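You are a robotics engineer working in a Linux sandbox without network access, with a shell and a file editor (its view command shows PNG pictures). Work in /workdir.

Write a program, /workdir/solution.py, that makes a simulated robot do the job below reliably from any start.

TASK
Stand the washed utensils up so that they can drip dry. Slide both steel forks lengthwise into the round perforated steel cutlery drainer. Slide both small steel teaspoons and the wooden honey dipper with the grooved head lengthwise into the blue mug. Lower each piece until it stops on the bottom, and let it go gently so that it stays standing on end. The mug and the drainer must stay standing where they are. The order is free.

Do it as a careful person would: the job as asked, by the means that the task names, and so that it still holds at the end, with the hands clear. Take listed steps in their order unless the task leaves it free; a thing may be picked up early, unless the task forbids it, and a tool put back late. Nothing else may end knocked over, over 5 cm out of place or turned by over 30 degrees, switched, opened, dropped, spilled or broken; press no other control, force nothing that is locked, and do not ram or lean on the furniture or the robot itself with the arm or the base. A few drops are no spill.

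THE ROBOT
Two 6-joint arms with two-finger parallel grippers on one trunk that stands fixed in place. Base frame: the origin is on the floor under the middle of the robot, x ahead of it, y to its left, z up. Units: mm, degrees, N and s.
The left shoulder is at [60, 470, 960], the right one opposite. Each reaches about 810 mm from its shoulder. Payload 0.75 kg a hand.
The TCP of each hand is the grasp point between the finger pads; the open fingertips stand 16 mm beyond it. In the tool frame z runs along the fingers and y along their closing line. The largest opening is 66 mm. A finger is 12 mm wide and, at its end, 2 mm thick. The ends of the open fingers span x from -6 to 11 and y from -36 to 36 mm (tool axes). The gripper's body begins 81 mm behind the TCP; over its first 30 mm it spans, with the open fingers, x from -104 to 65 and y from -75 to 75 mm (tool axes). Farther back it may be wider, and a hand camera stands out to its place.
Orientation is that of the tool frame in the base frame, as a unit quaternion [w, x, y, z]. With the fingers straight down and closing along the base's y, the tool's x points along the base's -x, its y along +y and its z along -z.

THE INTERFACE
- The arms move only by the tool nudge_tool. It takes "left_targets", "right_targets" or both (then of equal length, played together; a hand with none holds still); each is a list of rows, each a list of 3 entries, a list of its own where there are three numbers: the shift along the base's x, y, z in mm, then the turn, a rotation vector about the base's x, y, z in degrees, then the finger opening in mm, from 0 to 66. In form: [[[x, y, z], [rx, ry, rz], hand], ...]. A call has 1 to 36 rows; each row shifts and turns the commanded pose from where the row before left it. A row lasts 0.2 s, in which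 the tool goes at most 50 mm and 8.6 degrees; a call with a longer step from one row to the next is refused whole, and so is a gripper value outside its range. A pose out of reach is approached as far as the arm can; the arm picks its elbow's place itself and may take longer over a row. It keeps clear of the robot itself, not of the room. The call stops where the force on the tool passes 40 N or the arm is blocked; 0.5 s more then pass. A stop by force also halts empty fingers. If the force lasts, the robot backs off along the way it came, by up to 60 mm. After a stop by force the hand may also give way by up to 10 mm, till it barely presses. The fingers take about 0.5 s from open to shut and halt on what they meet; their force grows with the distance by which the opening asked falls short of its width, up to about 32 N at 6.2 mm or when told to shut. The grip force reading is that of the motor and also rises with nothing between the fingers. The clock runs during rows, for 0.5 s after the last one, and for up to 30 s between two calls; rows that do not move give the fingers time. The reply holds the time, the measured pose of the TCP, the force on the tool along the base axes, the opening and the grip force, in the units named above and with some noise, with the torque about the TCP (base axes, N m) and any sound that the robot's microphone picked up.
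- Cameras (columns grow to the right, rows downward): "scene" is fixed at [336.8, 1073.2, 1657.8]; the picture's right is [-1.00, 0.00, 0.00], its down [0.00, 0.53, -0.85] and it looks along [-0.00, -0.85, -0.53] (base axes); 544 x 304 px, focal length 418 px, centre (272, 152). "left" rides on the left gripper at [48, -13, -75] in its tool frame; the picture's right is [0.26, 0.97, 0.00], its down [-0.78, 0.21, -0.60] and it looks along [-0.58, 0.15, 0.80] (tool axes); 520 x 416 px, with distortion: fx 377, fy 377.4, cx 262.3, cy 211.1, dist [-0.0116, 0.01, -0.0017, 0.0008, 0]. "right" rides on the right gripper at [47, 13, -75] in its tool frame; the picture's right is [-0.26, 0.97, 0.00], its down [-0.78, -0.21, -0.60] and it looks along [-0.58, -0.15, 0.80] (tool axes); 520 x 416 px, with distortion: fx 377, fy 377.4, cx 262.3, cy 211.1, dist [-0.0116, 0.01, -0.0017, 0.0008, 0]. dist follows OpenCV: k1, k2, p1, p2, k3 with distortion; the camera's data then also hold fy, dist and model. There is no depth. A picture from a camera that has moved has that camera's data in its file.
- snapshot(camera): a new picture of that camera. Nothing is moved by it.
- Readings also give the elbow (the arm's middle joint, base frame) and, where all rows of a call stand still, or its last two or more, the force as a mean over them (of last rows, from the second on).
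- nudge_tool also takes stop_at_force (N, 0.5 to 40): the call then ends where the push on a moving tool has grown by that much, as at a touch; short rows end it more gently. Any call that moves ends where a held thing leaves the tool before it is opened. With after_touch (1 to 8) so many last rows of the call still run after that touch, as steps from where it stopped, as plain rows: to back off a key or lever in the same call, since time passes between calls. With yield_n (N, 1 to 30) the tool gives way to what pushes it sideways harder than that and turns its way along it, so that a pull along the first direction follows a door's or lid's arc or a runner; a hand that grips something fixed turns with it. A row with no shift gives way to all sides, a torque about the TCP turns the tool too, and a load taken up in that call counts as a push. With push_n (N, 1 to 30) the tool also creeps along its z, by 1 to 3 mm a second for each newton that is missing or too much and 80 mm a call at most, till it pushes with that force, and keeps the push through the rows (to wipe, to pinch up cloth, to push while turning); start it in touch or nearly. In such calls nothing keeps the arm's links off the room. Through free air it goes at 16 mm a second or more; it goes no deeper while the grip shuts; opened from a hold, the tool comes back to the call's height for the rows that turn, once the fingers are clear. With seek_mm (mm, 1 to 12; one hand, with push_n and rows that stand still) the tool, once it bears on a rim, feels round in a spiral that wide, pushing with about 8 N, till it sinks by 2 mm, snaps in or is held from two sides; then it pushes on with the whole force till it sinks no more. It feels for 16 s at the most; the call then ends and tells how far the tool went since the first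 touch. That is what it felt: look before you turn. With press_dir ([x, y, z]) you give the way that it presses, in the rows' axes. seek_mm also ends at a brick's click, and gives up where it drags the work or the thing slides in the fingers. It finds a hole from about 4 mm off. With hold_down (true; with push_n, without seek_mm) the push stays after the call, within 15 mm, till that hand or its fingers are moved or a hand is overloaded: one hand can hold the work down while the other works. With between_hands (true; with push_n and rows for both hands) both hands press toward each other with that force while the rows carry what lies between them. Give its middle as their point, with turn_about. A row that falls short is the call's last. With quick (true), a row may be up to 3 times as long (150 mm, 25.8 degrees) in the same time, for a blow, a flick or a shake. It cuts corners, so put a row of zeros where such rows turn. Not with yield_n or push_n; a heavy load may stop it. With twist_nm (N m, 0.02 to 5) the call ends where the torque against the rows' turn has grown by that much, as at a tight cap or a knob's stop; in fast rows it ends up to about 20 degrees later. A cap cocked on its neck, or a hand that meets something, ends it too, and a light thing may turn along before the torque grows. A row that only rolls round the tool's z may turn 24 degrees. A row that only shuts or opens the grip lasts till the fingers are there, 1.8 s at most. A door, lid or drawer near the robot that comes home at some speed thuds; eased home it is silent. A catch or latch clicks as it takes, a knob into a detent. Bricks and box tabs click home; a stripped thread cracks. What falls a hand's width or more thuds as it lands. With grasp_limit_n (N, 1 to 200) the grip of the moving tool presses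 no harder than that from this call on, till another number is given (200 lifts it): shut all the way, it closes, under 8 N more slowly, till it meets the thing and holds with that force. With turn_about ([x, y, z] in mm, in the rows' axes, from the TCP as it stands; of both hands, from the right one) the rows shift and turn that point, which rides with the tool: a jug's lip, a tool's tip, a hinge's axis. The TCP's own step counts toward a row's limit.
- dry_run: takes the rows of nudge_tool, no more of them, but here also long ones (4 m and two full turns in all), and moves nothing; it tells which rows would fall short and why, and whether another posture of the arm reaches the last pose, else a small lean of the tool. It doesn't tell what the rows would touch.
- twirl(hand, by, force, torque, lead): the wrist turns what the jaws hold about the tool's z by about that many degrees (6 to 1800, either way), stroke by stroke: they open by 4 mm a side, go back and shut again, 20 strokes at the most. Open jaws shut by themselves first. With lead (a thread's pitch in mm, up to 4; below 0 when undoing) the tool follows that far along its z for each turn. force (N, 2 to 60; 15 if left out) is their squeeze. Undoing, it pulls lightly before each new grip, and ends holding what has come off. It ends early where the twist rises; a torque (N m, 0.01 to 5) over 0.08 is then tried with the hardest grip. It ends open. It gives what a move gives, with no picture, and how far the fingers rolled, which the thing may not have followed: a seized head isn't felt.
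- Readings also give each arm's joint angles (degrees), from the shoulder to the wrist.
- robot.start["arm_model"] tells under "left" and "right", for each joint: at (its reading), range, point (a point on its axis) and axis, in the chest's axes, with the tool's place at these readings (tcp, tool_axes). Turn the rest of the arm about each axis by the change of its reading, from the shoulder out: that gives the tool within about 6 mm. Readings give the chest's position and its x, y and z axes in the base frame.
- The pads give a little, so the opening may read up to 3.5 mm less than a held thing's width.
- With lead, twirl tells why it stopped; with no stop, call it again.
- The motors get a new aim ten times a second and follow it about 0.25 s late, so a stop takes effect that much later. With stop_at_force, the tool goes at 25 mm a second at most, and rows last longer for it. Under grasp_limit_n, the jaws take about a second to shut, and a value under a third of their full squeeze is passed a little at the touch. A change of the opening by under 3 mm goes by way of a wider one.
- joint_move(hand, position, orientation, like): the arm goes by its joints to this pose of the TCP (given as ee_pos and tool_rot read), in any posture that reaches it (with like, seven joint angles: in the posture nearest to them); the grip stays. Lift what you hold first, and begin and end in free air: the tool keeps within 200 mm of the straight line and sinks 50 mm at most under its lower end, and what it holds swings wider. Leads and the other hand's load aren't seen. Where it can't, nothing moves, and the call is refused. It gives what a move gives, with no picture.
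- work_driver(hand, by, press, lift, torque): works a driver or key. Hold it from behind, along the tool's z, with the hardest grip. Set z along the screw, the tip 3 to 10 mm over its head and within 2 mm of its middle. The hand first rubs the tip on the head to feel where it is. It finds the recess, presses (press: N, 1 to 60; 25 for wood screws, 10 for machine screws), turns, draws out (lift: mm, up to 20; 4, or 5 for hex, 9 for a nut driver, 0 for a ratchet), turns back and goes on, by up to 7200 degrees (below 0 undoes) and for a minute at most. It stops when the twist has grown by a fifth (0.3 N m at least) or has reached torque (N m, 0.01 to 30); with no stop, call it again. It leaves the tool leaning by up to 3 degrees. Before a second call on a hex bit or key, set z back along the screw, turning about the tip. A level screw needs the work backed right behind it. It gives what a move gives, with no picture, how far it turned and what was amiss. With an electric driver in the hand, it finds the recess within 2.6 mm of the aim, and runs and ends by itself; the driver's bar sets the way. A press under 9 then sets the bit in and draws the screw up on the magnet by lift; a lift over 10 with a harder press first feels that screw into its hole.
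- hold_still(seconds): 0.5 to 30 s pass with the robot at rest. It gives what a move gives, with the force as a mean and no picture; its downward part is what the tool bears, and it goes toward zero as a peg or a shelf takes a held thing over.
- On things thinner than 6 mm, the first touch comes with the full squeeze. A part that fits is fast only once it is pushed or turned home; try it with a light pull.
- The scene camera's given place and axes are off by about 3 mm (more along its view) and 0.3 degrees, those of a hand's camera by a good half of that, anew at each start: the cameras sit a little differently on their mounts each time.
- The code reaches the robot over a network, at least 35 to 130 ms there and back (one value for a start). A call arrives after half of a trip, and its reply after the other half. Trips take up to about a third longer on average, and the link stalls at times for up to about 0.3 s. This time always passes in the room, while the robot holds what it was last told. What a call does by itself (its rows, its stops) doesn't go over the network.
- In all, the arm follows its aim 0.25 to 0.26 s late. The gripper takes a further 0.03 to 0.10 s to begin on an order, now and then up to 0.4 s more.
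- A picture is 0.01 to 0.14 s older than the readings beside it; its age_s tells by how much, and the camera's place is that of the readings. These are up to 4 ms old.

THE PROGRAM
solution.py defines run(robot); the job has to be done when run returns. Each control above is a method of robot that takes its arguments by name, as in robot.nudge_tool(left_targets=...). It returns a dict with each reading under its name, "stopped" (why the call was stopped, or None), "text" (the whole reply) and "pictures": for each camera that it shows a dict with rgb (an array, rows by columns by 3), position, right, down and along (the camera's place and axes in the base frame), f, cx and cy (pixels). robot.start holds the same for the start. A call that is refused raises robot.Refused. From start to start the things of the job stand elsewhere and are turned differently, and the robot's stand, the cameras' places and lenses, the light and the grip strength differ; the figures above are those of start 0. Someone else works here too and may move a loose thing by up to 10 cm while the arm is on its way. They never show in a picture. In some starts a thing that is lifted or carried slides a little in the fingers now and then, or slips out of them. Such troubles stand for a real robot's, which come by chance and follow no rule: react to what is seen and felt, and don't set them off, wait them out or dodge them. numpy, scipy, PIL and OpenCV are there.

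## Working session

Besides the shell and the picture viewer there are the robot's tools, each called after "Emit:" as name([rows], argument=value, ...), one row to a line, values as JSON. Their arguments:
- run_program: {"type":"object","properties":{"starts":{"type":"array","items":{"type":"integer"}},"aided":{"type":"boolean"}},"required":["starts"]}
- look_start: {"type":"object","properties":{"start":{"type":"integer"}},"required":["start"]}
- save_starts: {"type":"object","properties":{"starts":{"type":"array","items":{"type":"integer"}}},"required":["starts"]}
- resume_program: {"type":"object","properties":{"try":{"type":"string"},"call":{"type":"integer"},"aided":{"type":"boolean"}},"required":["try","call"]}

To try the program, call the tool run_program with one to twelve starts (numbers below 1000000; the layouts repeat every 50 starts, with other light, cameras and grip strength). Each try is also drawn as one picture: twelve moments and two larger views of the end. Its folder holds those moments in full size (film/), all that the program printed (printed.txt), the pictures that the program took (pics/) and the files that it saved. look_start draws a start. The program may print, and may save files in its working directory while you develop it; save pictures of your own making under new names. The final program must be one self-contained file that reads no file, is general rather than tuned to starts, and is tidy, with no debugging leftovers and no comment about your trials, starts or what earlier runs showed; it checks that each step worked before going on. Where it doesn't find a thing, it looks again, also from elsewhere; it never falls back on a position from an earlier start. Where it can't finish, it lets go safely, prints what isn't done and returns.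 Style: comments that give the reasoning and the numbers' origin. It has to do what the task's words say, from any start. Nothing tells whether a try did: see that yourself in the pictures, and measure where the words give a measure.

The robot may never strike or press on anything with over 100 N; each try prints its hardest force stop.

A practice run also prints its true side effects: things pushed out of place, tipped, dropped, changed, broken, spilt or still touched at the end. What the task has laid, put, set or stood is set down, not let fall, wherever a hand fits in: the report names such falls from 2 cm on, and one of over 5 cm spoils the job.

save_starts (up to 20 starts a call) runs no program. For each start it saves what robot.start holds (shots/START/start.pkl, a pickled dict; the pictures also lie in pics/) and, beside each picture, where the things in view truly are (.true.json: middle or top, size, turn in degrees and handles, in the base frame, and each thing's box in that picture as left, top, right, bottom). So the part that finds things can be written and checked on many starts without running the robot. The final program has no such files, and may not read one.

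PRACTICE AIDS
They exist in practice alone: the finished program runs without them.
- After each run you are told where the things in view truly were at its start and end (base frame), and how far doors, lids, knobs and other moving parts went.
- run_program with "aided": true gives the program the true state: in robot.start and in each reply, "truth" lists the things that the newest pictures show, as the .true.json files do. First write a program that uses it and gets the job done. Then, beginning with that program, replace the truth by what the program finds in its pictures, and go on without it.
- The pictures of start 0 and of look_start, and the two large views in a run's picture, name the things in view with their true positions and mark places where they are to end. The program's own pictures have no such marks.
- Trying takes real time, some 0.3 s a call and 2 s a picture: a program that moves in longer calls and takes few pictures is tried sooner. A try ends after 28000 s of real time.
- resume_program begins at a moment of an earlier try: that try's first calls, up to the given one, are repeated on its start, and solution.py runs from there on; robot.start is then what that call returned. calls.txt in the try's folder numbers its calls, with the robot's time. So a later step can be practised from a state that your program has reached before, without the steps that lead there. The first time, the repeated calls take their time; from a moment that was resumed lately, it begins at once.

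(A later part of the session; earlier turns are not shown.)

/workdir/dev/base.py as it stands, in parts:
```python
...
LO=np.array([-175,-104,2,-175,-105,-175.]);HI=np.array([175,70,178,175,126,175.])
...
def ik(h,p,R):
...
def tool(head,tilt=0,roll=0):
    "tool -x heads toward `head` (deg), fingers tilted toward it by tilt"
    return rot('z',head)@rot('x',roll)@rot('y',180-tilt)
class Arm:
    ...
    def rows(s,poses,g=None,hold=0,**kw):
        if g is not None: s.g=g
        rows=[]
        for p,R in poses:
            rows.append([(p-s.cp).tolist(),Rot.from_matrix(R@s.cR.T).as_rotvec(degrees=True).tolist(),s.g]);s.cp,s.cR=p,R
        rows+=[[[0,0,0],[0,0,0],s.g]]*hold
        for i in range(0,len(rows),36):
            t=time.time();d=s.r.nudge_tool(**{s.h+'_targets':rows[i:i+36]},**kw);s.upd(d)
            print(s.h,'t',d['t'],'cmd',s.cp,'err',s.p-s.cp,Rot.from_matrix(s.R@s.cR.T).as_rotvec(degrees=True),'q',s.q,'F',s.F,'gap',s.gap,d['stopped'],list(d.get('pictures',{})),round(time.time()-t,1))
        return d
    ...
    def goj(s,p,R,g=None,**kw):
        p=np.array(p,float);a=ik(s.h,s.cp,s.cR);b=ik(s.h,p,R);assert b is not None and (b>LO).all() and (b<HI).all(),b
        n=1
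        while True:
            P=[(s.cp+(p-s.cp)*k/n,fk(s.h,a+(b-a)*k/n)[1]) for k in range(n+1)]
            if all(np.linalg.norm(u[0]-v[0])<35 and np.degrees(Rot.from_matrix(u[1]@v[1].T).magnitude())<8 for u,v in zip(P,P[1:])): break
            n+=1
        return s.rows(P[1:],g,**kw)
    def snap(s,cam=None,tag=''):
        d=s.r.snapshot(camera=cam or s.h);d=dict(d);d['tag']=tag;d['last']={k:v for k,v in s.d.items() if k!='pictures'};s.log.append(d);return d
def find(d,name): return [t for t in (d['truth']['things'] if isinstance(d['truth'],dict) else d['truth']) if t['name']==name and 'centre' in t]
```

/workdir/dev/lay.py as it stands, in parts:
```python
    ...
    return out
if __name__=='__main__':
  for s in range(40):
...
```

Emit:
run_program(starts=[0], aided=true)

```text
start 0: the program ran to its end; ended at 57 s after 54 calls; force stops 0; side effects: none; picture: runs/005_start0/film.png
truly, at the start (base frame, mm): fork middle [345.0, -230.0, 911.0], turned -90.0 degrees; fork middle [402.0, -210.0, 911.0], turned 83.0 degrees; teaspoon middle [312.0, 252.0, 907.0], turned 90.0 degrees; mug top [334.0, 21.0, 907.0], turned -85.0 degrees; small spoon middle [409.0, 284.0, 902.0], turned 0.0 degrees; honey dipper middle [469.0, -178.0, 909.0], turned 0.0 degrees; mug middle [336.0, 3.0, 947.0], turned -85.0 degrees; black plate middle [519.0, 71.0, 1168.0], turned -80.0 degrees; drinking glass middle [555.0, -3.0, 1034.0], turned -89.0 degrees; drinking glass middle [591.0, 163.0, 1034.0], turned -10.0 degrees; deep bowl middle [620.0, 88.0, 1158.0], turned -77.0 degrees; drinking glass middle [623.0, 9.0, 1034.0], turned -69.0 degrees; cutlery drainer middle [610.0, -129.0, 967.0], turned -72.0 degrees; bamboo dish rack middle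 [651.0, 94.0, 1021.0], turned -80.0 degrees; drinking glass middle [692.0, 22.0, 1034.0], turned -51.0 degrees; dish cloth middle [617.0, -264.0, 910.0], its own corners [[516.0, -220.0, 903.0], [524.0, -317.0, 912.0], [714.0, -280.0, 919.0], [712.0, -234.0, 903.0]], 39% lying open
truly, at the end (base frame, mm): fork middle [345.0, -230.0, 911.0], turned -90.0 degrees; fork middle [402.0, -210.0, 911.0], turned 83.0 degrees; teaspoon middle [312.0, 252.0, 907.0], turned 90.0 degrees; mug top [334.0, 21.0, 907.0], turned -85.0 degrees; small spoon middle [409.0, 284.0, 902.0], turned 0.0 degrees; honey dipper middle [469.0, -178.0, 909.0], turned 0.0 degrees; black plate middle [519.0, 71.0, 1168.0], turned -80.0 degrees; mug middle [336.0, 3.0, 947.0], turned -85.0 degrees; drinking glass middle [555.0, -3.0, 1034.0], turned -89.0 degrees; deep bowl middle [620.0, 88.0, 1158.0], turned -77.0 degrees; drinking glass middle [591.0, 163.0, 1034.0], turned -10.0 degrees; bamboo dish rack middle [651.0, 94.0, 1021.0], turned -80.0 degrees; cutlery drainer middle [610.0, -129.0, 967.0], turned -72.0 degrees; dish cloth middle [617.0, -264.0, 910.0], its own corners [[516.0, -220.0, 903.0], [524.0, -317.0, 912.0], [714.0, -280.0, 919.0], [712.0, -234.0, 903.0]], 39% lying open
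truly, parts that move: tap spout turns from -15 (shut) to 50 (open) degrees: 0 at the start, 0 to 0 on the way, 0 at the end
10.9 11.4] gap 66.0 None [] 1.6
right t 24.2 cmd [ 370. -200. 1250.] err [0.6 0.3 0.8] [-1.3 -0.3 -0.6] q [ 29.5  11.3  41.1  26.1 110.  132.8] F [-15.7  -7.3 -19.9] gap 66.0 None [] 1.6
right t 26.1 cmd [ 350. -250. 1200.] err [ 4.4  1.2 -3.5] [-2.1  1.2 -0.7] q [ 27.8 -13.9  85.   17.2  79.8 149.7] F [11.2  5.7 10.6] gap 66.0 None [] 2.2
right t 28.0 cmd [ 500. -250. 1200.] err [-2.3 -1.2 -0.9] [-1.5  0.9 -0.3] q [ 19.3   7.4  61.9  18.6  77.  150.7] F [-15.8  -4.8 -14.2] gap 66.0 None [] 1.8
right t 29.7 cmd [ 590. -160. 1230.] err [-0.3 -4.  -4.5] [-1.9  1.  -1.1] q [ 23.2  25.4  39.6  24.3  62.  153.2] F [-22.5  -9.5 -14.8] gap 66.0 None [] 1.5
right t 32.1 cmd [ 350.  -20. 1200.] err [  6.9   3.4 -15.4] [-2.7  1.1 -0.6] q [ 50.4  10.9  64.3  20.   61.8 153.6] F [ 9.4 10.1  2.9] gap 66.0 None [] 2.7
right t 34.2 cmd [ 350. -200. 1200.] err [ 3.8  4.5 -5.4] [-2.   1.  -0.5] q [ 37.   -8.9  80.4  12.5  77.  158.1] F [11.5  9.9  9.1] gap 66.0 None [] 1.7
right t 36.5 cmd [ 330. -300. 1150.] err [-1.3 -0.5  6.4] [-0.3 -1.3 -0. ] q [ 32.8  -5.9  78.1  -0.9 106.8 122.5] F [0.4 1.7 4.6] gap 66.0 None [] 2.2
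left t 38.7 cmd [ 300.  250. 1150.] err [ 3.9 -0.8 -3.7] [0.4 2.2 0.4] q [ 41.5  -2.3  76.1   1.1 108.1  -2.8] F [ 5.4 -4.3  0.2] gap 66.0 None [] 2.1
left t 40.8 cmd [ 330.  250. 1150.] err [-0.9  2.1  4.9] [0.  1.5 0.2] q [ 38.5   1.2  70.2   0.9 109.7 -51. ] F [-12.1   9.3 -13.2] gap 66.0 None [] 2.2
left t 42.7 cmd [ 350.  220. 1000.] err [0.2 2.5 9. ] [-0.2  1.1 -0.2] q [ 40.    5.3  93.2   0.8  82.2 -50.3] F [ 2.5 -1.6  6.7] gap 66.0 None [] 2.0
left t 48.2 cmd [ 350.  220. 1000.] err [0.  2.3 1.1] [ 1.1 -0.4  0.2] q [ 41.    5.4  94.7  -1.   80.4 131.2] F [-1.   2.8 -2.3] gap 66.0 None [] 4.8
left t 49.7 cmd [ 350.  200. 1100.] err [-1.5  4.   3.4] [ 0.9 -0.6  0. ] q [ 43.2   7.5  72.3  -1.  100.4 133. ] F [-11.   12.6 -10.5] gap 66.0 None [] 1.3
left t 51.5 cmd [ 340.  150. 1250.] err [1.1 0.3 2.2] [ 1.2 -0.7  0.4] q [ 38.8  12.3  39.1  22.6 107.5 139.8] F [-16.1  10.9 -21.5] gap 66.0 None [] 2.1
left t 53.0 cmd [ 340.  200. 1200.] err [ 5.4 -2.5 -4.1] [2.  1.  0.7] q [ 31.4  -5.9  77.   24.9  85.5 135.5] F [12.7 -8.1 11.9] gap 66.0 None [] 1.4
left t 54.9 cmd [ 340.   40. 1200.] err [1.2 3.7 0. ] [1.8 0.1 1. ] q [ 48.1   5.4  69.1  25.1  63.8 146.4] F [ -9.8  12.7 -10.3] gap 66.0 None [] 1.4
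left t 56.6 cmd [ 340.   40. 1150.] err [  5.7  -2.1 -10.2] [2.4 1.6 0.8] q [ 44.8  -0.1  98.4  62.8  36.3 108.7] F [ 13.7 -11.7   4.2] gap 66.0 None [] 1.3
```

```bash
cd /workdir; ls runs/005_start0 runs/005_start0/pics | head -30; head -c 6000 runs/005_start0/printed.txt; cat > dev/sheet.py <<'E'
import cv2,numpy as np,sys,glob
def sheet(ims,out,cols=4,scale=1.,labels=None):
    H=max(i.shape[0] for i in ims);W=max(i.shape[1] for i in ims);o=[]
    for k,i in enumerate(ims):
        c=np.zeros((H,W,3),np.uint8);c[:i.shape[0],:i.shape[1]]=i if i.ndim==3 else i[...,None]
        if scale!=1:c=cv2.resize(c,None,fx=scale,fy=scale,interpolation=cv2.INTER_AREA if scale<1 else cv2.INTER_CUBIC)
        if labels: cv2.putText(c,str(labels[k]),(3,14),0,.45,(0,255,255),1)
        o.append(c)
    while len(o)%cols:o.append(o[0]*0)
    cv2.imwrite(out,np.vstack([np.hstack(o[i:i+cols]) for i in range(0,len(o),cols)]))
if __name__=='__main__':
    f=sys.argv[3:];sheet([cv2.imread(x) for x in f],'/workdir/v/a.png',int(sys.argv[1]),float(sys.argv[2]),[x.split('/')[-1] for x in f])
E
python3 dev/sheet.py 6 0.62 runs/005_start0/pics/*t.png
```

```text
runs/005_start0:
calls.txt
film
film.png
log.pkl
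pics
printed.txt
solution.py

runs/005_start0/pics:
000_left.json
000_left.png
000_right.json
000_right.png
000_scene.json
000_scene.png
002_left.json
002_left.png
004_right.json
004_right.png
007_right.json
007_right.png
009_right.json
009_right.png
011_right.json
011_right.png
014_right.json
014_right.png
016_right.json
016_right.png
/workdir/runs/005_start0 ['.link', 'solution.py', 'printed.txt', 'pics']
dict_keys(['stopped', 'text', 't', 'left_ee_pos', 'left_tool_rot', 'left_contact_force', 'left_wrist_torque', 'left_finger_gap', 'left_gripper_force', 'left_joint angles', 'left_elbow', 'right_ee_pos', 'right_tool_rot', 'right_contact_force', 'right_wrist_torque', 'right_finger_gap', 'right_gripper_force', 'right_joint angles', 'right_elbow', 'chest position', 'chest axes', 'truth', 'pictures', 'arm_model']) [{'name': 'fork', 'centre': [345.0, -230.0, 911.0], 'size': [195.0, 25.0, 22.0], 'yaw': -90.0, 'tilt': 0, 'foot_top_z': [900.0, 922.0], 'handles': [[345.0, -203.0, 907.0]]}, {'name': 'fork', 'centre': [402.0, -210.0, 911.0], 'size': [195.0, 25.0, 22.0], 'yaw': 83.0, 'tilt': 0, 'foot_top_z': [900.0, 922.0], 'handles': [[399.0, -237.0, 907.0]]}, {'name': 'teaspoon', 'centre': [312.0, 252.0, 907.0], 'size': [140.0, 29.0, 14.0], 'yaw': 90.0, 'tilt': 0, 'foot_top_z': [900.0, 914.0], 'handles': [[312.0, 233.0, 907.0]]}, {'name': 'mug', 'top': [334.0, 21.0, 907.0], 'size': [51.0, 51.0], 'yaw': -85.0}
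left t 2.0 cmd [ 280.  300. 1150.] err [ 4.7 -3.   0.3] [0.  0.4 0.2] q [ 30.5  -1.6  76.9  12.1 121.9  35.5] F [13.6 -9.   9. ] gap 66.0 None [] 2.8
t: 2.0
left_ee_pos: [284.7, 297.0, 1150.3]
left_tool_rot: [-0.177, -0.002, 0.984, 0.0]
left_contact_force: [13.6, -9.0, 9.0]
left_wrist_torque: [-0.08, -0.3, 0.09]
left_finger_gap: 66.0
left_gripper_force: 0.1
left_joint angles: [30.5, -1.6, 0.0, 76.9, 12.1, 121.9, 35.5]
left_elbow: [103.8, 444.1, 1262.1]
right_ee_pos: [262.3, -123.2, 1113.8]
right_tool_rot: [-0.003, -0.001, 1.0, -0.004]
right_contact_force: [1.0, 1.4, 2.2]
right_wrist_torque: [-0.11, -0.02, 0.01]
right_finger_gap: 66.0
right_gripper_force: 0.1
right_joint angles: [59.7, 10.2, 0.0, 66.6, 0.0, 103.9, 59.6]
right_elbow: [116.0, -373.9, 1244.9]
left joints allow a turn about the tool's z of: [210.0, -140.0]
chest position: [0.2, -0.0, 960.1]
chest axes: [[1.0, 0.0, 0.0], [0.0, 1.0, 0.0], [0.0, 0.0, 1.0]] dict_keys(['stopped', 'text', 't', 'left_ee_pos', 'left_tool_rot', 'left_contact_force', 'left_wrist_torque', 'left_finger_gap', 'left_gripper_force', 'left_joint angles', 'left_elbow', 'right_ee_pos', 'right_tool_rot', 'right_contact_force', 'right_wrist_torque', 'right_finger_gap', 'right_gripper_force', 'right_joint angles', 'right_elbow', "left joints allow a turn about the tool's z of", 'chest position', 'chest axes', 'truth', 'pictures'])
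taken dict_keys(['stopped', 'text', 'taken', 'truth', 'pictures', 'tag', 'last']) [{'name': 'fork', 'centre': [345.0, -230.0, 911.0], 'size': [195.0, 25.0, 22.0], 'yaw': -90.0, 'tilt': 0, 'foot_top_z': [900.0, 922.0], 'handles': [[345.0, -203.0, 907.0]]}, {'name': 'fork', 'centre': [402.0, -210.0, 911.0], 'size': [195.0, 25.0, 22.0], 'yaw': 83.0, 'tilt': 0, 'foot_top_z': [900.0, 922.0], 'handles': [[399.0, -237.0, 907.0]]}, {'name': 'teaspoon', 'centre': [312.0, 252.0, 907.0], 'size': [140.0, 29.0, 14.0], 'yaw': 90.0, 'tilt': 0, 'foot_top_z': [900.0, 914.0], 'handles': [[312.0, 233.0, 907.0]]}, {'name': 'mug', 'top': [334.0, 21.0, 907.0], 'size': [51.0, 51.0], 'yaw': -85.0}
right t 3.9 cmd [ 300. -280. 1150.] err [ 4.6  0.8 -1.9] [ 0.   0.3 -0.6] q [ 31.2   3.5  71.1  12.5 122.3  36.9] F [10.2  8.2  5.4] gap 66.0 None [] 1.7
right t 5.3 cmd [ 400. -280. 1180.] err [-0.7 -0.8  2.3] [ 0.6  0.3 -0. ] q [ 28.8  12.8  48.9   0.8 118.3  29.1] F [-3.7 -1.3 -1.8] gap 66.0 None [] 1.5
right t 7.4 cmd [ 330. -300. 1150.] err [ 3.9  1.  -1.8] [ 0.1  1.8 -0.6] q [ 31.3  -3.7  77.3   1.  107.9 -12.8] F [14.2  7.8 10.5] gap 66.0 None [] 2.0
right t 9.5 cmd [ 300. -250. 1150.] err [-2.2 -2.9  3.1] [ 0.2  1.5 -0.3] q [ 41.7  -3.9  76.6   1.2 108.3 -47.7] F [ -8.2  -8.1 -12.5] gap 66.0 None [] 2.4
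right t 11.4 cmd [ 370. -280. 1000.] err [-1.7 -1.6  8. ] [ 0.6  1.1 -0.2] q [ 30.9   1.6  98.1   1.1  81.  -59.2] F [1.5 2.  6.2] gap 66.0 None [] 1.9
right t 12.8 cmd [ 370. -280. 1000.] err [-0.7 -1.9 -3.7] [-0.3  2.6  0.2] q [ 20.8  -1.8 106.7  20.4  71.4 -75.1] F [14.8  6.3  2.6] gap 66.0 None [] 1.5
right t 16.3 cmd [ 400. -250. 1050.] err [-2.2 -3.5  2. ] [ 0.6  0.1 -0.2] q [ 29.9  14.   73.7   5.6 100.8  30.6] F [-14.   -9.4  -8.7] gap 66.0 None [] 3.6
right t 19.6 cmd [ 370. -200. 1000.] err [-0.2 -0.7 -8.8] [-1.9  0.8  0.1] q [ 41.5  12.1  87.5  -1.   82.3 131.5] F [14.  11.6  3.2] gap 66.0 None [] 3.1
right t 21.3 cmd [ 370. -150. 1120.] err [-1.1 -2.2  0.3] [-1.1 -0.5  0.2] q [ 46.3  20.8  49.6  -1.1 110.  135.7] F [-15.3 -16.9 -15.2] gap 66.0 None [] 2.2
right t 22.8 cmd [ 370. -200. 1150.] err [ 3.6  2.8 -8.6] [-2.4  0.7 -0.5] q [ 33.9   6.   68.6  15.   95.4 127.3] F [15.7 10.9 11.4] gap 66.0 None [] 1.6
right t 24.2 cmd [ 370. -200. 1250.] err [0.6 0.3 0.8] [-1.3 -0.3 -0.6] q [ 29.5  11.3  41.1  26.1 110.  132.8] F [-15.7  -7.3 -19.9] gap 66.0 None [] 1.6
right t 26.1 cmd [ 350. -250. 1200.] err [ 4.4  1.2 -3.5] [-2.1  1.2 -0.7] q [ 27.8 -13.9  85.   17.2  79.8 149.7] F [11.2  5.7 10.6] gap 66.0 None [] 2.2
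right t 28.0 cmd [ 500. -250. 1200.] err [-2.3 -1.2 -0.9] [-1.5  0.9 -0.3] q [ 19.3   7.4  61.9  18.6  77.  150.7] F [-15.8  -4.8 -14.2] gap 66.0 None [] 1.8
right t 29.7 cmd [ 590. -160. 1230.] err [-0.3 -4.  -4.5] [-1.9  1.  -1.1] q [ 23.2  25.4  39.6  24.3  62.  153.2] F [-22.5  -9.5 -14.8] gap 66.0 None [] 1.5
right t 32.1 cmd [ 350.  -20. 1200.] err [  6.9   3.4 -15.4] [-2.7  1.1 -0.6] q [ 50.4  10.9  64.3  20.   61.8 153.6] F [ 9.4 10.1  2.9] gap 66.0 None [] 2.7
right t 34.2 cmd [ 350. -200. 1200.] err [ 3.8  4.5 -5.4] [-2.   1.  -0.5] q [ 37.   -8.9  80.4  12.5  77.  158.1] F [11.5  9.9  9.1] gap 66.0 None [] 1.7
right t 36.5 cmd [ 330. -300. 1150.] err [-1.3 -0.5  6.4] [-0.3 -1.3 -0. ] q [ 32.8  -5.9  78.1  -0.9 106.8 122.5] F [0.4 1.7 4.6] gap 66.0 None [] 2.2
left t 38.7 cmd [ 300.  250. 1150.] err [ 3.9 -0.8 -3.7] [0.4 2.2 0.4] q [ 41.5  -2.3  76.1   1.1 108.1  -2.8] F [ 5.4 -4.3  0.2] gap 66.0 None [] 2.1
left t 40.8 cmd [ 330.  250. 1150.] err [-0.9  2.1  4.9] [0
```

View /workdir/v/a.png

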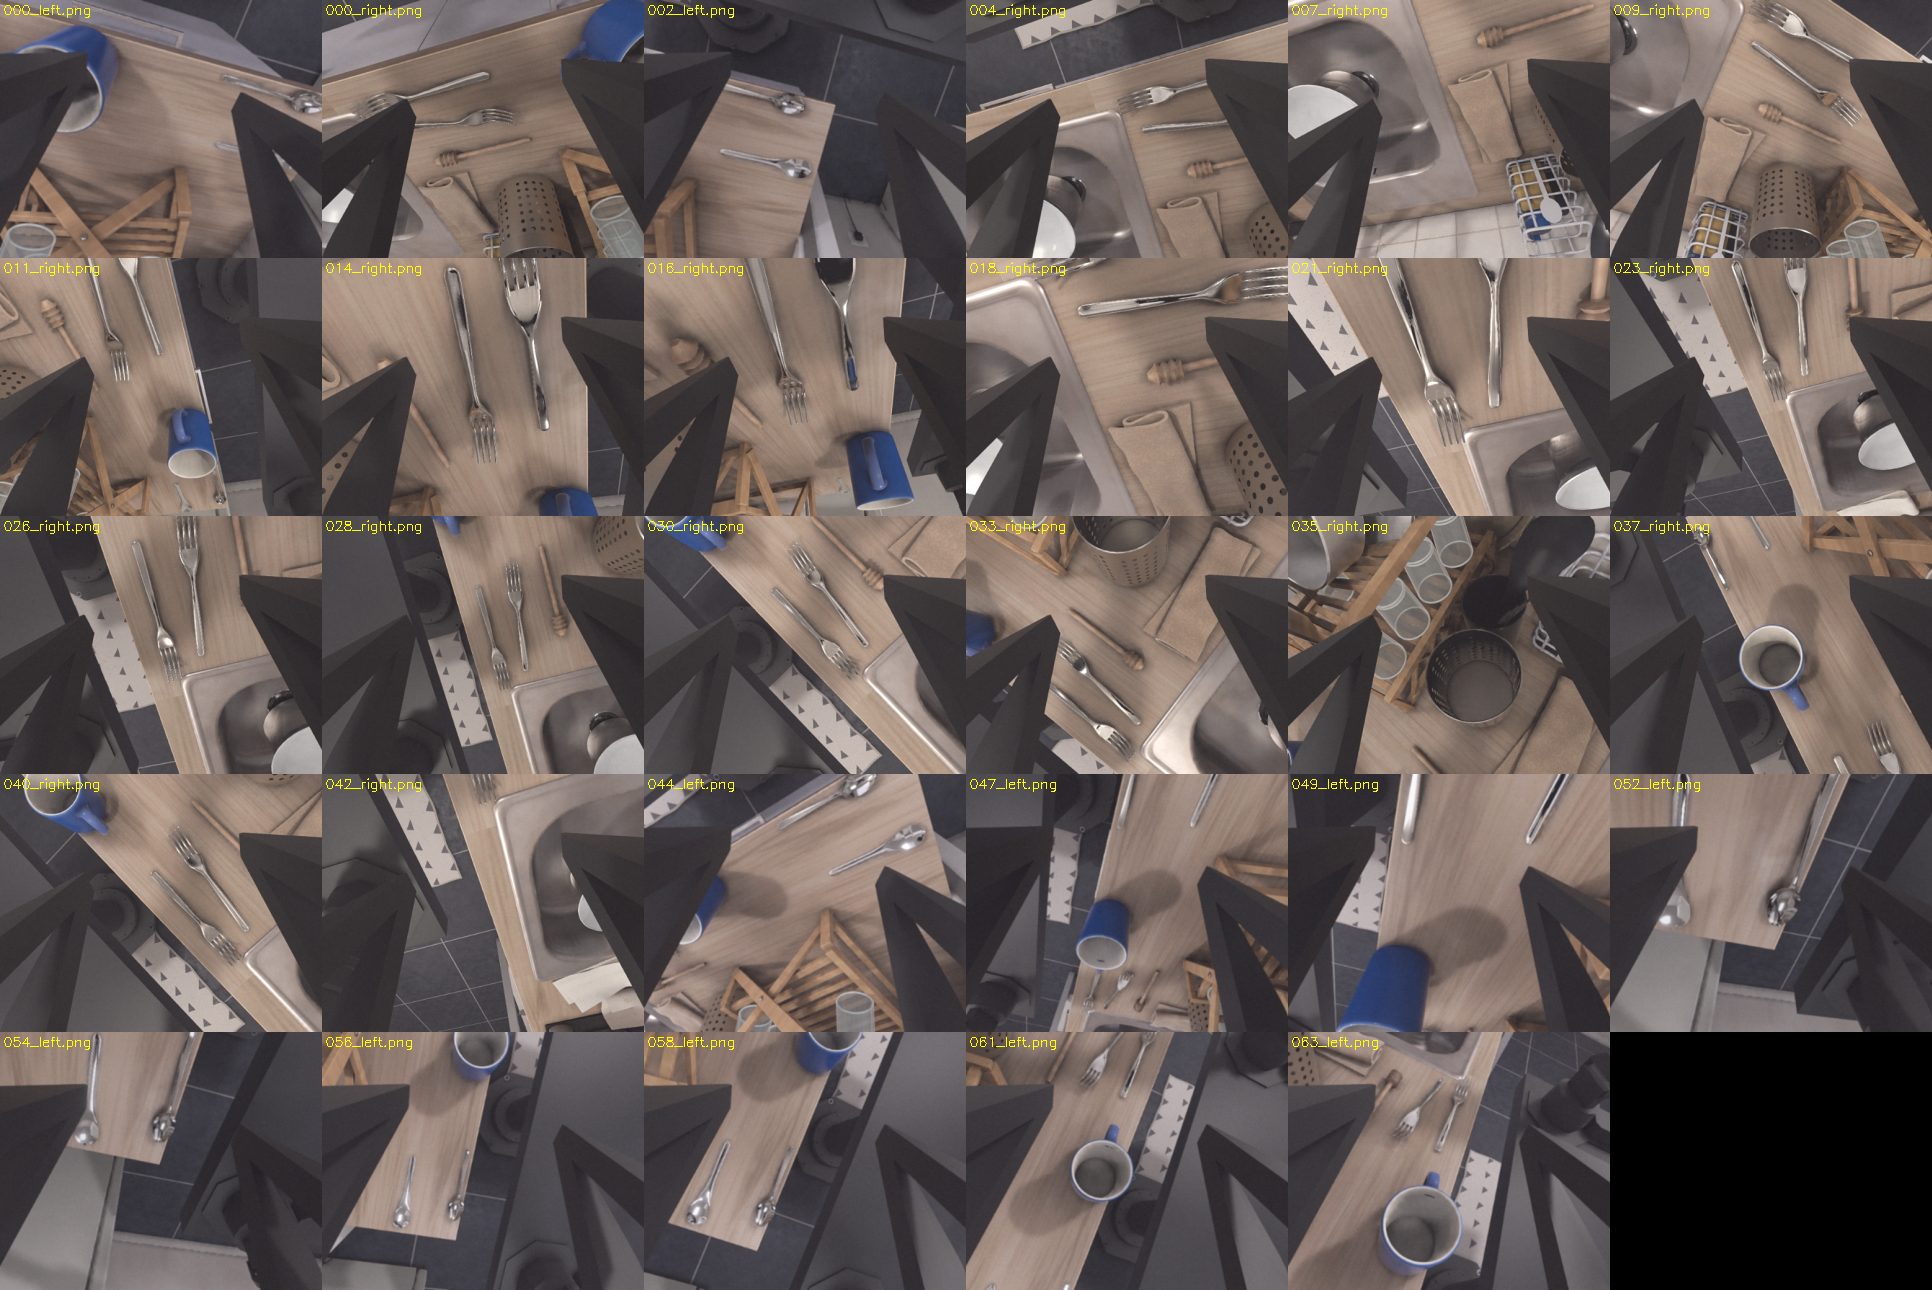

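```bash
cd /workdir; python3 - <<'E'
import pickle,cv2,numpy as np
L=pickle.load(open('runs/005_start0/log.pkl','rb'))
for i in (13,14):
    print(L[i]['truth']);print({k:v for k,v in L[i]['pictures']['right'].items() if k!='rgb'})
E
cat runs/005_start0/calls.txt | head -8; python3 dev/sheet.py 2 1.8 runs/005_start0/pics/0{33,35,14}_right.png runs/005_start0/pics/063_left.png
```

```text
[{'name': 'fork', 'centre': [345.0, -230.0, 911.0], 'size': [195.0, 25.0, 22.0], 'yaw': -90.0, 'tilt': 0, 'foot_top_z': [900.0, 922.0], 'handles': [[345.0, -203.0, 907.0]]}, {'name': 'fork', 'centre': [402.0, -210.0, 911.0], 'size': [195.0, 25.0, 22.0], 'yaw': 83.0, 'tilt': 0, 'foot_top_z': [900.0, 922.0], 'handles': [[399.0, -237.0, 907.0]]}, {'name': 'teaspoon', 'centre': [312.0, 252.0, 907.0], 'size': [140.0, 29.0, 14.0], 'yaw': 90.0, 'tilt': 0, 'foot_top_z': [900.0, 914.0], 'handles': [[312.0, 233.0, 907.0]]}, {'name': 'mug', 'top': [334.0, 21.0, 907.0], 'size': [51.0, 51.0], 'yaw': -85.0}, {'name': 'small spoon', 'centre': [409.0, 284.0, 902.0], 'size': [30.0, 6.0, 140.0], 'yaw': 0.0, 'tilt': 89, 'foot_top_z': [895.0, 908.0]}, {'name': 'honey dipper', 'centre': [469.0, -178.0, 909.0], 'size': [24.0, 24.0, 158.0], 'yaw': 0.0, 'tilt': 86, 'foot_top_z': [890.0, 928.0]}, {'name': 'cutlery drainer', 'centre': [610.0, -129.0, 967.0], 'size': [114.0, 114.0, 135.0], 'yaw': -72.0, 'tilt': 0, 'foot_top_z': [900.0, 1035.0]}, {'name': 'drinking glass', 'centre': [555.0, -3.0, 1034.0], 'size': [60.0, 58.0, 85.0], 'yaw': -89.0, 'tilt': 175, 'foot_top_z': [988.0, 1079.0]}, {'name': 'dish cloth', 'centre': [617.0, -264.0, 910.0], 'corners': [[717.0, -294.0, 913.0], [709.0, -219.0, 915.0], [516.0, -220.0, 903.0], [524.0, -317.0, 912.0]], 'top_z': 926.0, 'own_corners': [[516.0, -220.0, 903.0], [524.0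, -317.0, 912.0], [714.0, -280.0, 919.0], [712.0, -234.0, 903.0]], 'lies_open': 0.39}, {'name': 'black plate', 'centre': [519.0, 71.0, 1168.0], 'size': [224.0, 224.0, 19.0], 'yaw': -80.0, 'tilt': 95, 'foot_top_z': [1054.0, 1282.0]}, {'name': 'sponge', 'centre': [755.0, -214.0, 962.0], 'corners': [[767.0, -242.0, 926.0], [767.0, -186.0, 929.0], [743.0, -186.0, 998.0], [743.0, -242.0, 995.0]], 'top_z': 1008.0}, {'name': 'drinking glass', 'centre': [591.0, 163.0, 1034.0], 'size': [60.0, 58.0, 85.0], 'yaw': -10.0, 'tilt': 175, 'foot_top_z': [988.0, 1079.0]}, {'name': 'mug', 'centre': [336.0, 3.0, 947.0], 'size': [116.0, 78.0, 95.0], 'yaw': -85.0, 'tilt': 0, 'foot_top_z': [900.0, 995.0], 'handles': [[340.0, -50.0, 955.0]]}, {'name': 'deep bowl', 'centre': [620.0, 88.0, 1158.0], 'size': [140.0, 136.0, 69.0], 'yaw': -77.0, 'tilt': 64, 'foot_top_z': [1082.0, 1235.0]}, {'name': 'wire caddy', 'centre': [784.0, -200.0, 982.0], 'size': [109.0, 109.0, 164.0], 'yaw': -90.0, 'tilt': 0, 'foot_top_z': [900.0, 1064.0]}, {'name': 'tap spout', 'centre': [699.0, -606.0, 1189.0], 'handles': [[716.0, -625.0, 1070.0]], 'moves': 'turns', 'axis': [0.0, 0.0, 1.0], 'pivot': [775.0, -694.0, 900.0], 'now': 0.0, 'shut_open': [-15.0, 50.0]}]
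{'position': array([ 500.8, -266.2, 1287.5]), 'right': array([ 0.6077, -0.7793, -0.1531]), 'down': array([-0.7897, -0.6133, -0.0128]), 'along': array([-0.0839,  0.1287, -0.9881]), 'f': 377.0, 'cx': 262.3, 'cy': 211.1, 'fy': 377.4, 'dist': array([-0.0116,  0.01  , -0.0017,  0.0008,  0.    ]), 'model': 'radial', 'age_s': 0.028}
[{'name': 'fork', 'centre': [345.0, -230.0, 911.0], 'size': [195.0, 25.0, 22.0], 'yaw': -90.0, 'tilt': 0, 'foot_top_z': [900.0, 922.0], 'handles': [[345.0, -203.0, 907.0]]}, {'name': 'cutlery drainer', 'top': [610.0, -128.0, 903.0], 'size': [72.0, 72.0], 'yaw': -90.0}, {'name': 'fork', 'centre': [402.0, -210.0, 911.0], 'size': [195.0, 25.0, 22.0], 'yaw': 83.0, 'tilt': 0, 'foot_top_z': [900.0, 922.0], 'handles': [[399.0, -237.0, 907.0]]}, {'name': 'teaspoon', 'centre': [312.0, 252.0, 907.0], 'size': [140.0, 29.0, 14.0], 'yaw': 90.0, 'tilt': 0, 'foot_top_z': [900.0, 914.0], 'handles': [[312.0, 233.0, 907.0]]}, {'name': 'mug', 'top': [334.0, 21.0, 907.0], 'size': [51.0, 51.0], 'yaw': -85.0}, {'name': 'small spoon', 'centre': [409.0, 284.0, 902.0], 'size': [30.0, 6.0, 140.0], 'yaw': 0.0, 'tilt': 89, 'foot_top_z': [895.0, 908.0]}, {'name': 'honey dipper', 'centre': [469.0, -178.0, 909.0], 'size': [24.0, 24.0, 158.0], 'yaw': 0.0, 'tilt': 86, 'foot_top_z': [890.0, 928.0]}, {'name': 'deep nylon spoon', 'centre': [737.0, -98.0, 1021.0], 'size': [72.0, 19.0, 255.0], 'yaw': -61.0, 'tilt': 26, 'foot_top_z': [890.0, 1152.0]}, {'name': 'nylon fork', 'centre': [700.0, -114.0, 998.0], 'size': [36.0, 5.0, 194.0], 'yaw': -21.0, 'tilt': 15, 'foot_top_z': [904.0, 1093.0]}, {'name': 'drinking glass', 'centre': [555.0, -3.0, 1034.0], 'size': [60.0, 58.0, 85.0], 'yaw': -89.0, 'tilt': 175, 'foot_top_z': [988.0, 1079.0]}, {'name': 'black plate', 'centre': [519.0, 71.0, 1168.0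], 'size': [224.0, 224.0, 19.0], 'yaw': -80.0, 'tilt': 95, 'foot_top_z': [1054.0, 1282.0]}, {'name': 'drinking glass', 'centre': [623.0, 9.0, 1034.0], 'size': [60.0, 58.0, 85.0], 'yaw': -69.0, 'tilt': 175, 'foot_top_z': [988.0, 1079.0]}, {'name': 'deep bowl', 'centre': [620.0, 88.0, 1158.0], 'size': [140.0, 136.0, 69.0], 'yaw': -77.0, 'tilt': 64, 'foot_top_z': [1082.0, 1235.0]}, {'name': 'flowered plate', 'centre': [667.0, 97.0, 1183.0], 'size': [236.0, 236.0, 19.0], 'yaw': -77.0, 'tilt': 84, 'foot_top_z': [1057.0, 1309.0]}, {'name': 'cutlery drainer', 'centre': [610.0, -129.0, 967.0], 'size': [114.0, 114.0, 135.0], 'yaw': -72.0, 'tilt': 0, 'foot_top_z': [900.0, 1035.0]}, {'name': 'drinking glass', 'centre': [692.0, 22.0, 1034.0], 'size': [60.0, 58.0, 85.0], 'yaw': -51.0, 'tilt': 175, 'foot_top_z': [988.0, 1080.0]}]
{'position': array([ 573.2, -201.2, 1306. ]), 'right': array([ 0.6402, -0.7395, -0.2081]), 'down': array([-0.7562, -0.5587, -0.3408]), 'along': array([ 0.1357,  0.3754, -0.9168]), 'f': 377.0, 'cx': 262.3, 'cy': 211.1, 'fy': 377.4, 'dist': array([-0.0116,  0.01  , -0.0017,  0.0008,  0.    ]), 'model': 'radial', 'age_s': 0.026}
1 2.0 s nudge_tool
2 2.0 s snapshot
3 3.9 s nudge_tool
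4 3.9 s snapshot
5 5.3 s nudge_tool
6 5.4 s snapshot
7 7.4 s nudge_tool
8 7.5 s snapshot
```

View /workdir/v/a.png

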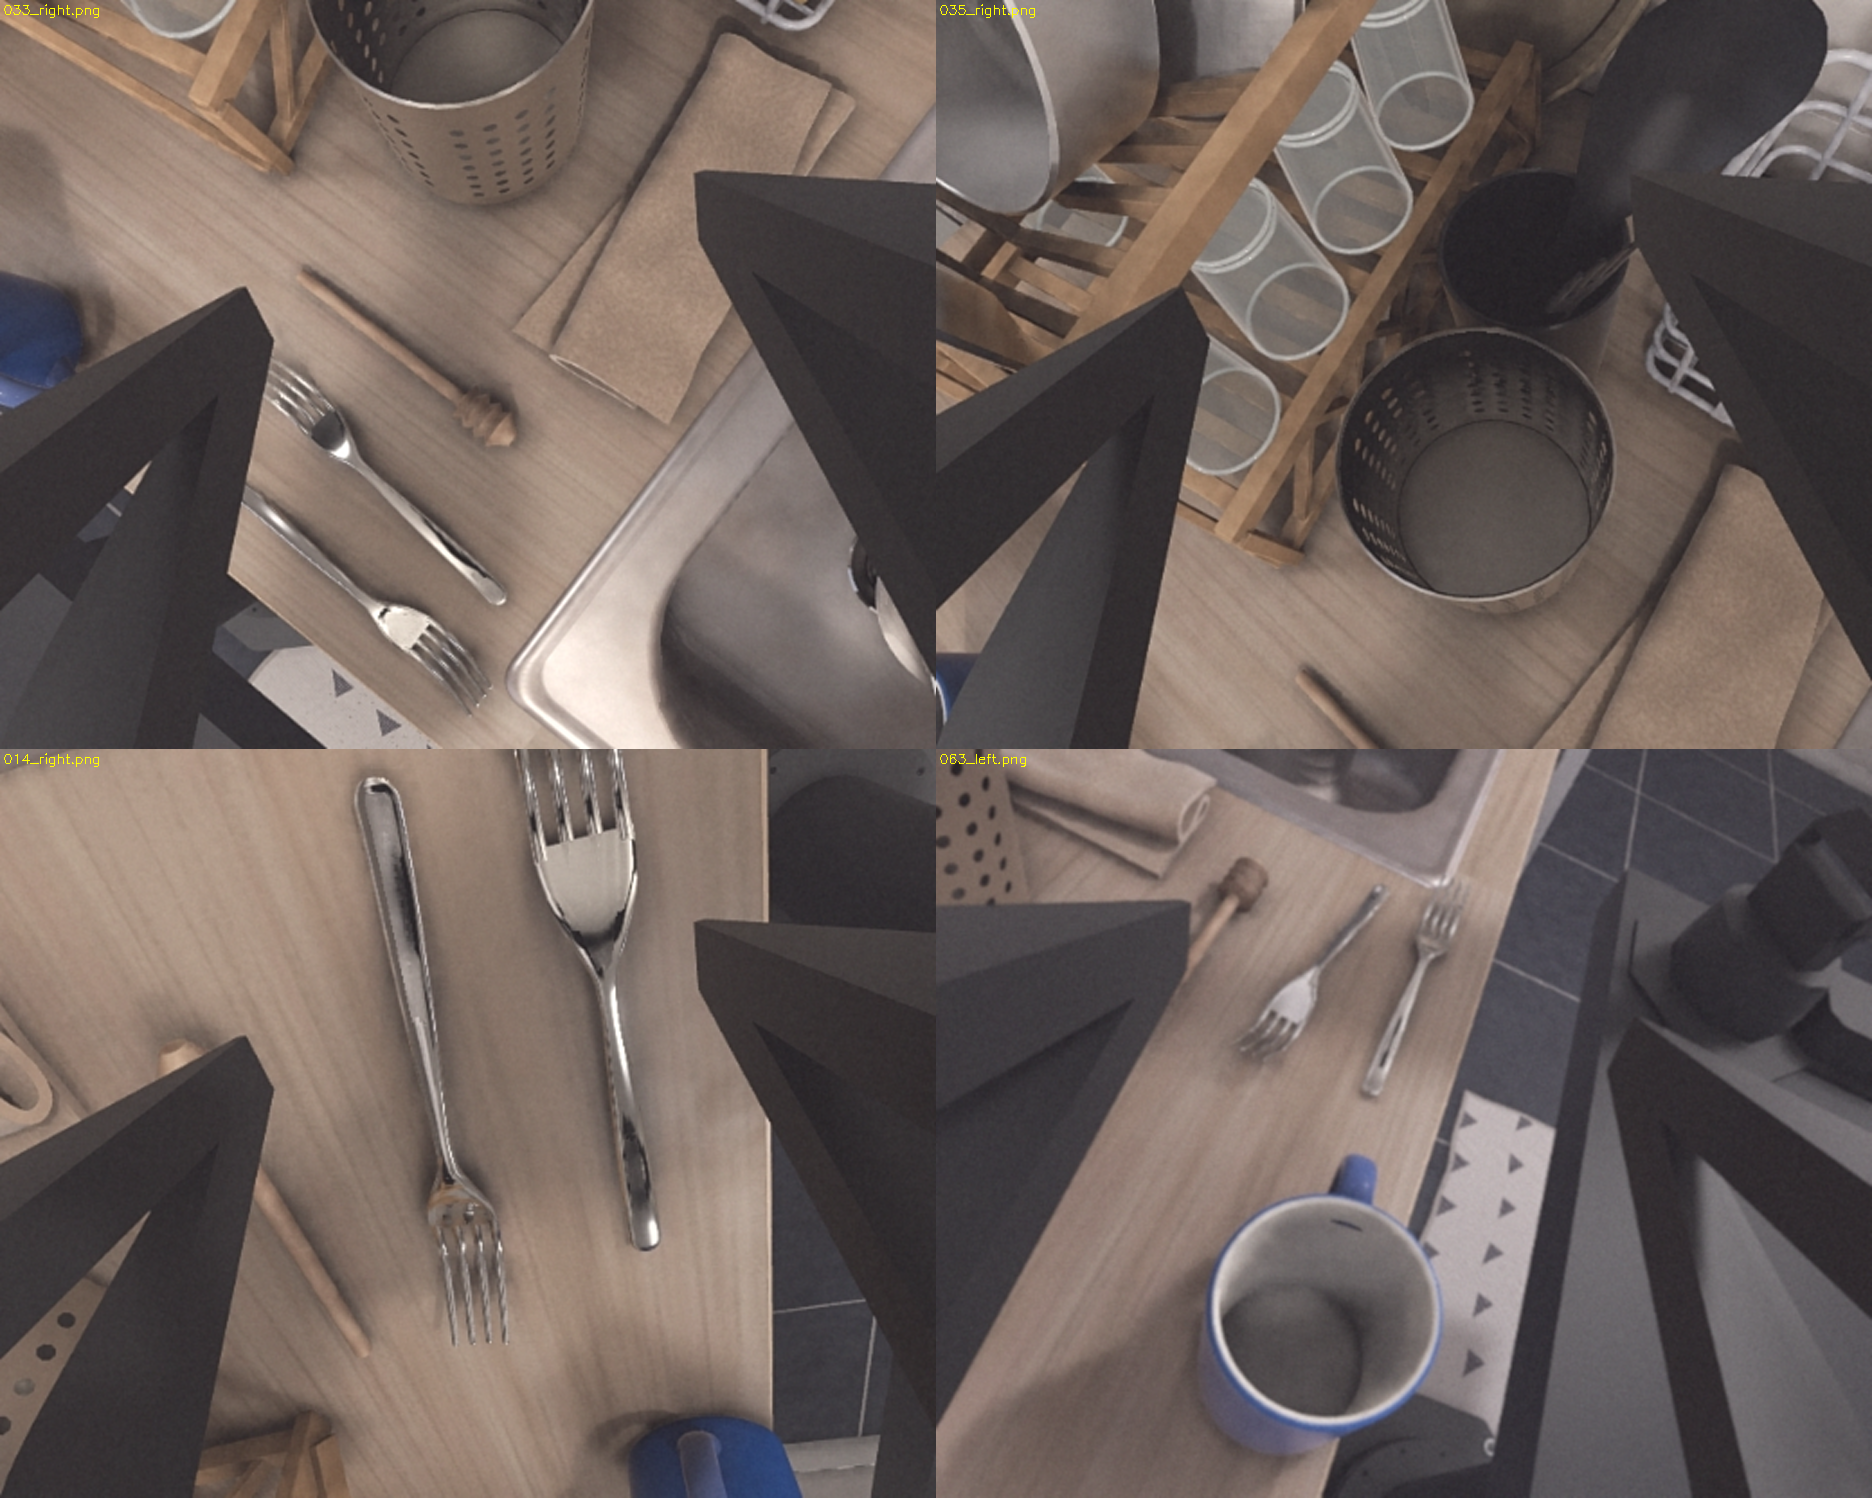

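```bash
cd /workdir; cat > dev/e2.py <<'E'
CAMP={'right':np.array([47,13,-75.]),'left':np.array([47,-13,-75.])}
CAMA={'right':np.array([-.577,-.153,.802]),'left':np.array([-.577,.153,.802])}
def run(robot):
    log=[];L=Arm(robot,'left',log);R=Arm(robot,'right',log)
    off=np.array(find(robot.start,'honey dipper')[0]['centre'])-[469,-178,909]
    rng=np.random.default_rng(1)
    try:
        L.goj([250,400,1150],tool(0,0))
        R.goj([300,-300,1150],tool(0,0))
        heads=np.r_[np.linspace(0,110,8),np.linspace(110,-135,26),np.linspace(-135,-90,14)]
        for i,h in enumerate(heads):
            for k in range(2000):
                t=rng.uniform(-35,10) if i<32 else rng.uniform(-85,-35)
                Rt=tool(h,t,rng.uniform(-10,10));aim=np.array([rng.uniform(400,540),rng.uniform(-280,-130),900])+off
                p=aim-Rt@CAMA['right']*rng.uniform(180,420)-Rt@CAMP['right']
                q=ik('right',p,Rt)
                if q is None or (q<LO+5).any() or (q>HI-5).any() or q[4]<20: continue
                pts=np.array([p+Rt@v for v in [[0,0,16],[-110,0,-110],[65,0,-90],[0,75,-90],[0,-75,-90],[0,0,-220]]])-off
                if pts[:,2].min()<1000 or pts[:,0].max()>520 or pts[:,1].max()>-110: continue
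                break
            else: continue
            R.goj(p,Rt,hold=1);R.snap()
    finally:
        pickle.dump(log,open('log.pkl','wb'))
E
sed -i 's/^            print(s.h,/            VERB and print(s.h,/; s/^SIDE=/VERB=True\nSIDE=/' dev/base.py
(cat dev/base.py; echo VERB=False; cat dev/e2.py) > solution.py
```

```text
(no output)
```

Emit:
run_program(starts=[0,50,100], aided=true)

```text
start 0: the program ran to its end; ended at 84 s after 98 calls; force stops 0; side effects: none; picture: runs/006_start0/film.png
truly, at the start (base frame, mm): fork middle [345.0, -230.0, 911.0], turned -90.0 degrees; fork middle [402.0, -210.0, 911.0], turned 83.0 degrees; teaspoon middle [312.0, 252.0, 907.0], turned 90.0 degrees; mug top [334.0, 21.0, 907.0], turned -85.0 degrees; small spoon middle [409.0, 284.0, 902.0], turned 0.0 degrees; honey dipper middle [469.0, -178.0, 909.0], turned 0.0 degrees; mug middle [336.0, 3.0, 947.0], turned -85.0 degrees; black plate middle [519.0, 71.0, 1168.0], turned -80.0 degrees; drinking glass middle [555.0, -3.0, 1034.0], turned -89.0 degrees; drinking glass middle [591.0, 163.0, 1034.0], turned -10.0 degrees; deep bowl middle [620.0, 88.0, 1158.0], turned -77.0 degrees; drinking glass middle [623.0, 9.0, 1034.0], turned -69.0 degrees; cutlery drainer middle [610.0, -129.0, 967.0], turned -72.0 degrees; bamboo dish rack middle [651.0, 94.0, 1021.0], turned -80.0 degrees; drinking glass middle [692.0, 22.0, 1034.0], turned -51.0 degrees; dish cloth middle [617.0, -264.0, 910.0], its own corners [[516.0, -220.0, 903.0], [524.0, -317.0, 912.0], [714.0, -280.0, 919.0], [712.0, -234.0, 903.0]], 39% lying open
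truly, at the end (base frame, mm): fork middle [345.0, -230.0, 911.0], turned -90.0 degrees; fork middle [402.0, -210.0, 911.0], turned 83.0 degrees; teaspoon middle [312.0, 252.0, 907.0], turned 90.0 degrees; mug top [334.0, 21.0, 907.0], turned -85.0 degrees; small spoon middle [409.0, 284.0, 902.0], turned 0.0 degrees; honey dipper middle [469.0, -178.0, 909.0], turned 0.0 degrees; dish cloth middle [617.0, -264.0, 910.0], its own corners [[516.0, -220.0, 903.0], [524.0, -317.0, 912.0], [714.0, -280.0, 919.0], [712.0, -234.0, 903.0]], 39% lying open; cutlery drainer middle [610.0, -129.0, 967.0], turned -72.0 degrees; drinking glass middle [555.0, -3.0, 1034.0], turned -89.0 degrees; tap spout middle [699.0, -606.0, 1189.0], turned to 0.0 degrees (shut -15.0, open 50.0); black plate middle [519.0, 71.0, 1168.0], turned -80.0 degrees; drinking glass middle [623.0, 9.0, 1034.0], turned -69.0 degrees; drinking glass middle [591.0, 163.0, 1034.0], turned -10.0 degrees; mug middle [336.0, 3.0, 947.0], turned -85.0 degrees; utensil pot middle [709.0, -88.0, 963.0], turned -90.0 degrees
truly, parts that move: tap spout turns from -15 (shut) to 50 (open) degrees: 0 at the start, 0 to 0 on the way, 0 at the end; tap lever turns from 0 (shut) to 60 (open) degrees: -0 at the start, -0 to -0 on the way, -0 at the end

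start 50: the program ran to its end; ended at 81 s after 98 calls; force stops 0; side effects: none; picture: runs/006_start50/film.png
truly, at the start (base frame, mm): fork middle [345.0, -230.0, 911.0], turned -90.0 degrees; cutlery drainer top [610.0, -128.0, 903.0], turned -90.0 degrees; fork middle [402.0, -210.0, 911.0], turned 83.0 degrees; teaspoon middle [312.0, 252.0, 907.0], turned 90.0 degrees; mug top [334.0, 21.0, 907.0], turned -85.0 degrees; small spoon middle [409.0, 284.0, 902.0], turned 0.0 degrees; honey dipper middle [469.0, -178.0, 909.0], turned 0.0 degrees; mug middle [336.0, 3.0, 947.0], turned -85.0 degrees; black plate middle [519.0, 71.0, 1168.0], turned -80.0 degrees; drinking glass middle [555.0, -3.0, 1034.0], turned -89.0 degrees; drinking glass middle [591.0, 163.0, 1034.0], turned -10.0 degrees; cutlery drainer middle [610.0, -129.0, 967.0], turned -72.0 degrees; deep bowl middle [620.0, 88.0, 1158.0], turned -77.0 degrees; drinking glass middle [623.0, 9.0, 1034.0], turned -69.0 degrees; dish cloth middle [617.0, -264.0, 910.0], its own corners [[516.0, -220.0, 903.0], [524.0, -318.0, 912.0], [714.0, -280.0, 919.0], [712.0, -234.0, 903.0]], 39% lying open; bamboo dish rack middle [651.0, 94.0, 1021.0], turned -80.0 degrees
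truly, at the end (base frame, mm): fork middle [345.0, -230.0, 911.0], turned -90.0 degrees; fork middle [402.0, -210.0, 911.0], turned 83.0 degrees; teaspoon middle [312.0, 252.0, 907.0], turned 90.0 degrees; mug top [334.0, 21.0, 907.0], turned -85.0 degrees; small spoon middle [409.0, 284.0, 902.0], turned 0.0 degrees; honey dipper middle [469.0, -178.0, 909.0], turned 0.0 degrees; dish cloth middle [617.0, -264.0, 910.0], its own corners [[516.0, -220.0, 903.0], [524.0, -318.0, 912.0], [714.0, -280.0, 919.0], [712.0, -234.0, 903.0]], 39% lying open; cutlery drainer middle [610.0, -129.0, 967.0], turned -72.0 degrees; nylon fork middle [700.0, -114.0, 998.0], turned -21.0 degrees; drinking glass middle [555.0, -3.0, 1034.0], turned -89.0 degrees; tap spout middle [699.0, -606.0, 1189.0], turned to 0.0 degrees (shut -15.0, open 50.0); deep nylon spoon middle [737.0, -98.0, 1021.0], turned -61.0 degrees; black plate middle [519.0, 71.0, 1168.0], turned -80.0 degrees; sponge middle [755.0, -214.0, 962.0]; drinking glass middle [623.0, 9.0, 1034.0], turned -69.0 degrees; washing-up liquid bottle middle [806.0, -220.0, 1015.0], turned -30.0 degrees
truly, parts that move: tap spout turns from -15 (shut) to 50 (open) degrees: 0 at the start, 0 to 0 on the way, 0 at the end

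start 100: the program ran to its end; ended at 80 s after 98 calls; force stops 0; side effects: none; picture: runs/006_start100/film.png
truly, at the start (base frame, mm): fork middle [345.0, -230.0, 911.0], turned -90.0 degrees; cutlery drainer top [610.0, -128.0, 903.0], turned -90.0 degrees; fork middle [402.0, -210.0, 911.0], turned 83.0 degrees; teaspoon middle [312.0, 252.0, 907.0], turned 90.0 degrees; small spoon middle [409.0, 284.0, 902.0], turned 0.0 degrees; honey dipper middle [469.0, -178.0, 909.0], turned 0.0 degrees; mug middle [336.0, 3.0, 947.0], turned -85.0 degrees; black plate middle [519.0, 71.0, 1168.0], turned -80.0 degrees; drinking glass middle [555.0, -3.0, 1034.0], turned -89.0 degrees; drinking glass middle [591.0, 163.0, 1034.0], turned -10.0 degrees; cutlery drainer middle [610.0, -129.0, 967.0], turned -72.0 degrees; deep bowl middle [620.0, 88.0, 1158.0], turned -77.0 degrees; drinking glass middle [623.0, 9.0, 1034.0], turned -69.0 degrees; bamboo dish rack middle [651.0, 94.0, 1021.0], turned -80.0 degrees; dish cloth middle [617.0, -264.0, 910.0], its own corners [[516.0, -220.0, 903.0], [524.0, -318.0, 912.0], [714.0, -280.0, 919.0], [712.0, -234.0, 903.0]], 39% lying open; nylon fork middle [700.0, -114.0, 998.0], turned -21.0 degrees
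truly, at the end (base frame, mm): fork middle [345.0, -230.0, 911.0], turned -90.0 degrees; fork middle [402.0, -210.0, 911.0], turned 83.0 degrees; teaspoon middle [312.0, 252.0, 907.0], turned 90.0 degrees; mug top [334.0, 21.0, 907.0], turned -85.0 degrees; small spoon middle [409.0, 284.0, 902.0], turned 0.0 degrees; honey dipper middle [469.0, -178.0, 909.0], turned 0.0 degrees; dish cloth middle [617.0, -264.0, 910.0], its own corners [[516.0, -220.0, 903.0], [524.0, -318.0, 912.0], [714.0, -280.0, 919.0], [712.0, -234.0, 903.0]], 39% lying open; cutlery drainer middle [610.0, -129.0, 967.0], turned -72.0 degrees; drinking glass middle [555.0, -3.0, 1034.0], turned -89.0 degrees; tap spout middle [699.0, -606.0, 1189.0], turned to 0.0 degrees (shut -15.0, open 50.0); black plate middle [519.0, 71.0, 1168.0], turned -80.0 degrees; drinking glass middle [623.0, 9.0, 1034.0], turned -69.0 degrees; drinking glass middle [591.0, 163.0, 1034.0], turned -10.0 degrees; mug middle [336.0, 3.0, 947.0], turned -85.0 degrees; utensil pot middle [709.0, -88.0, 963.0], turned -90.0 degrees
truly, parts that move: tap spout turns from -15 (shut) to 50 (open) degrees: 0 at the start, 0 to 0 on the way, 0 at the end; tap lever turns from 0 (shut) to 60 (open) degrees: -0 at the start, -0 to -0 on the way, -0 at the end
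```

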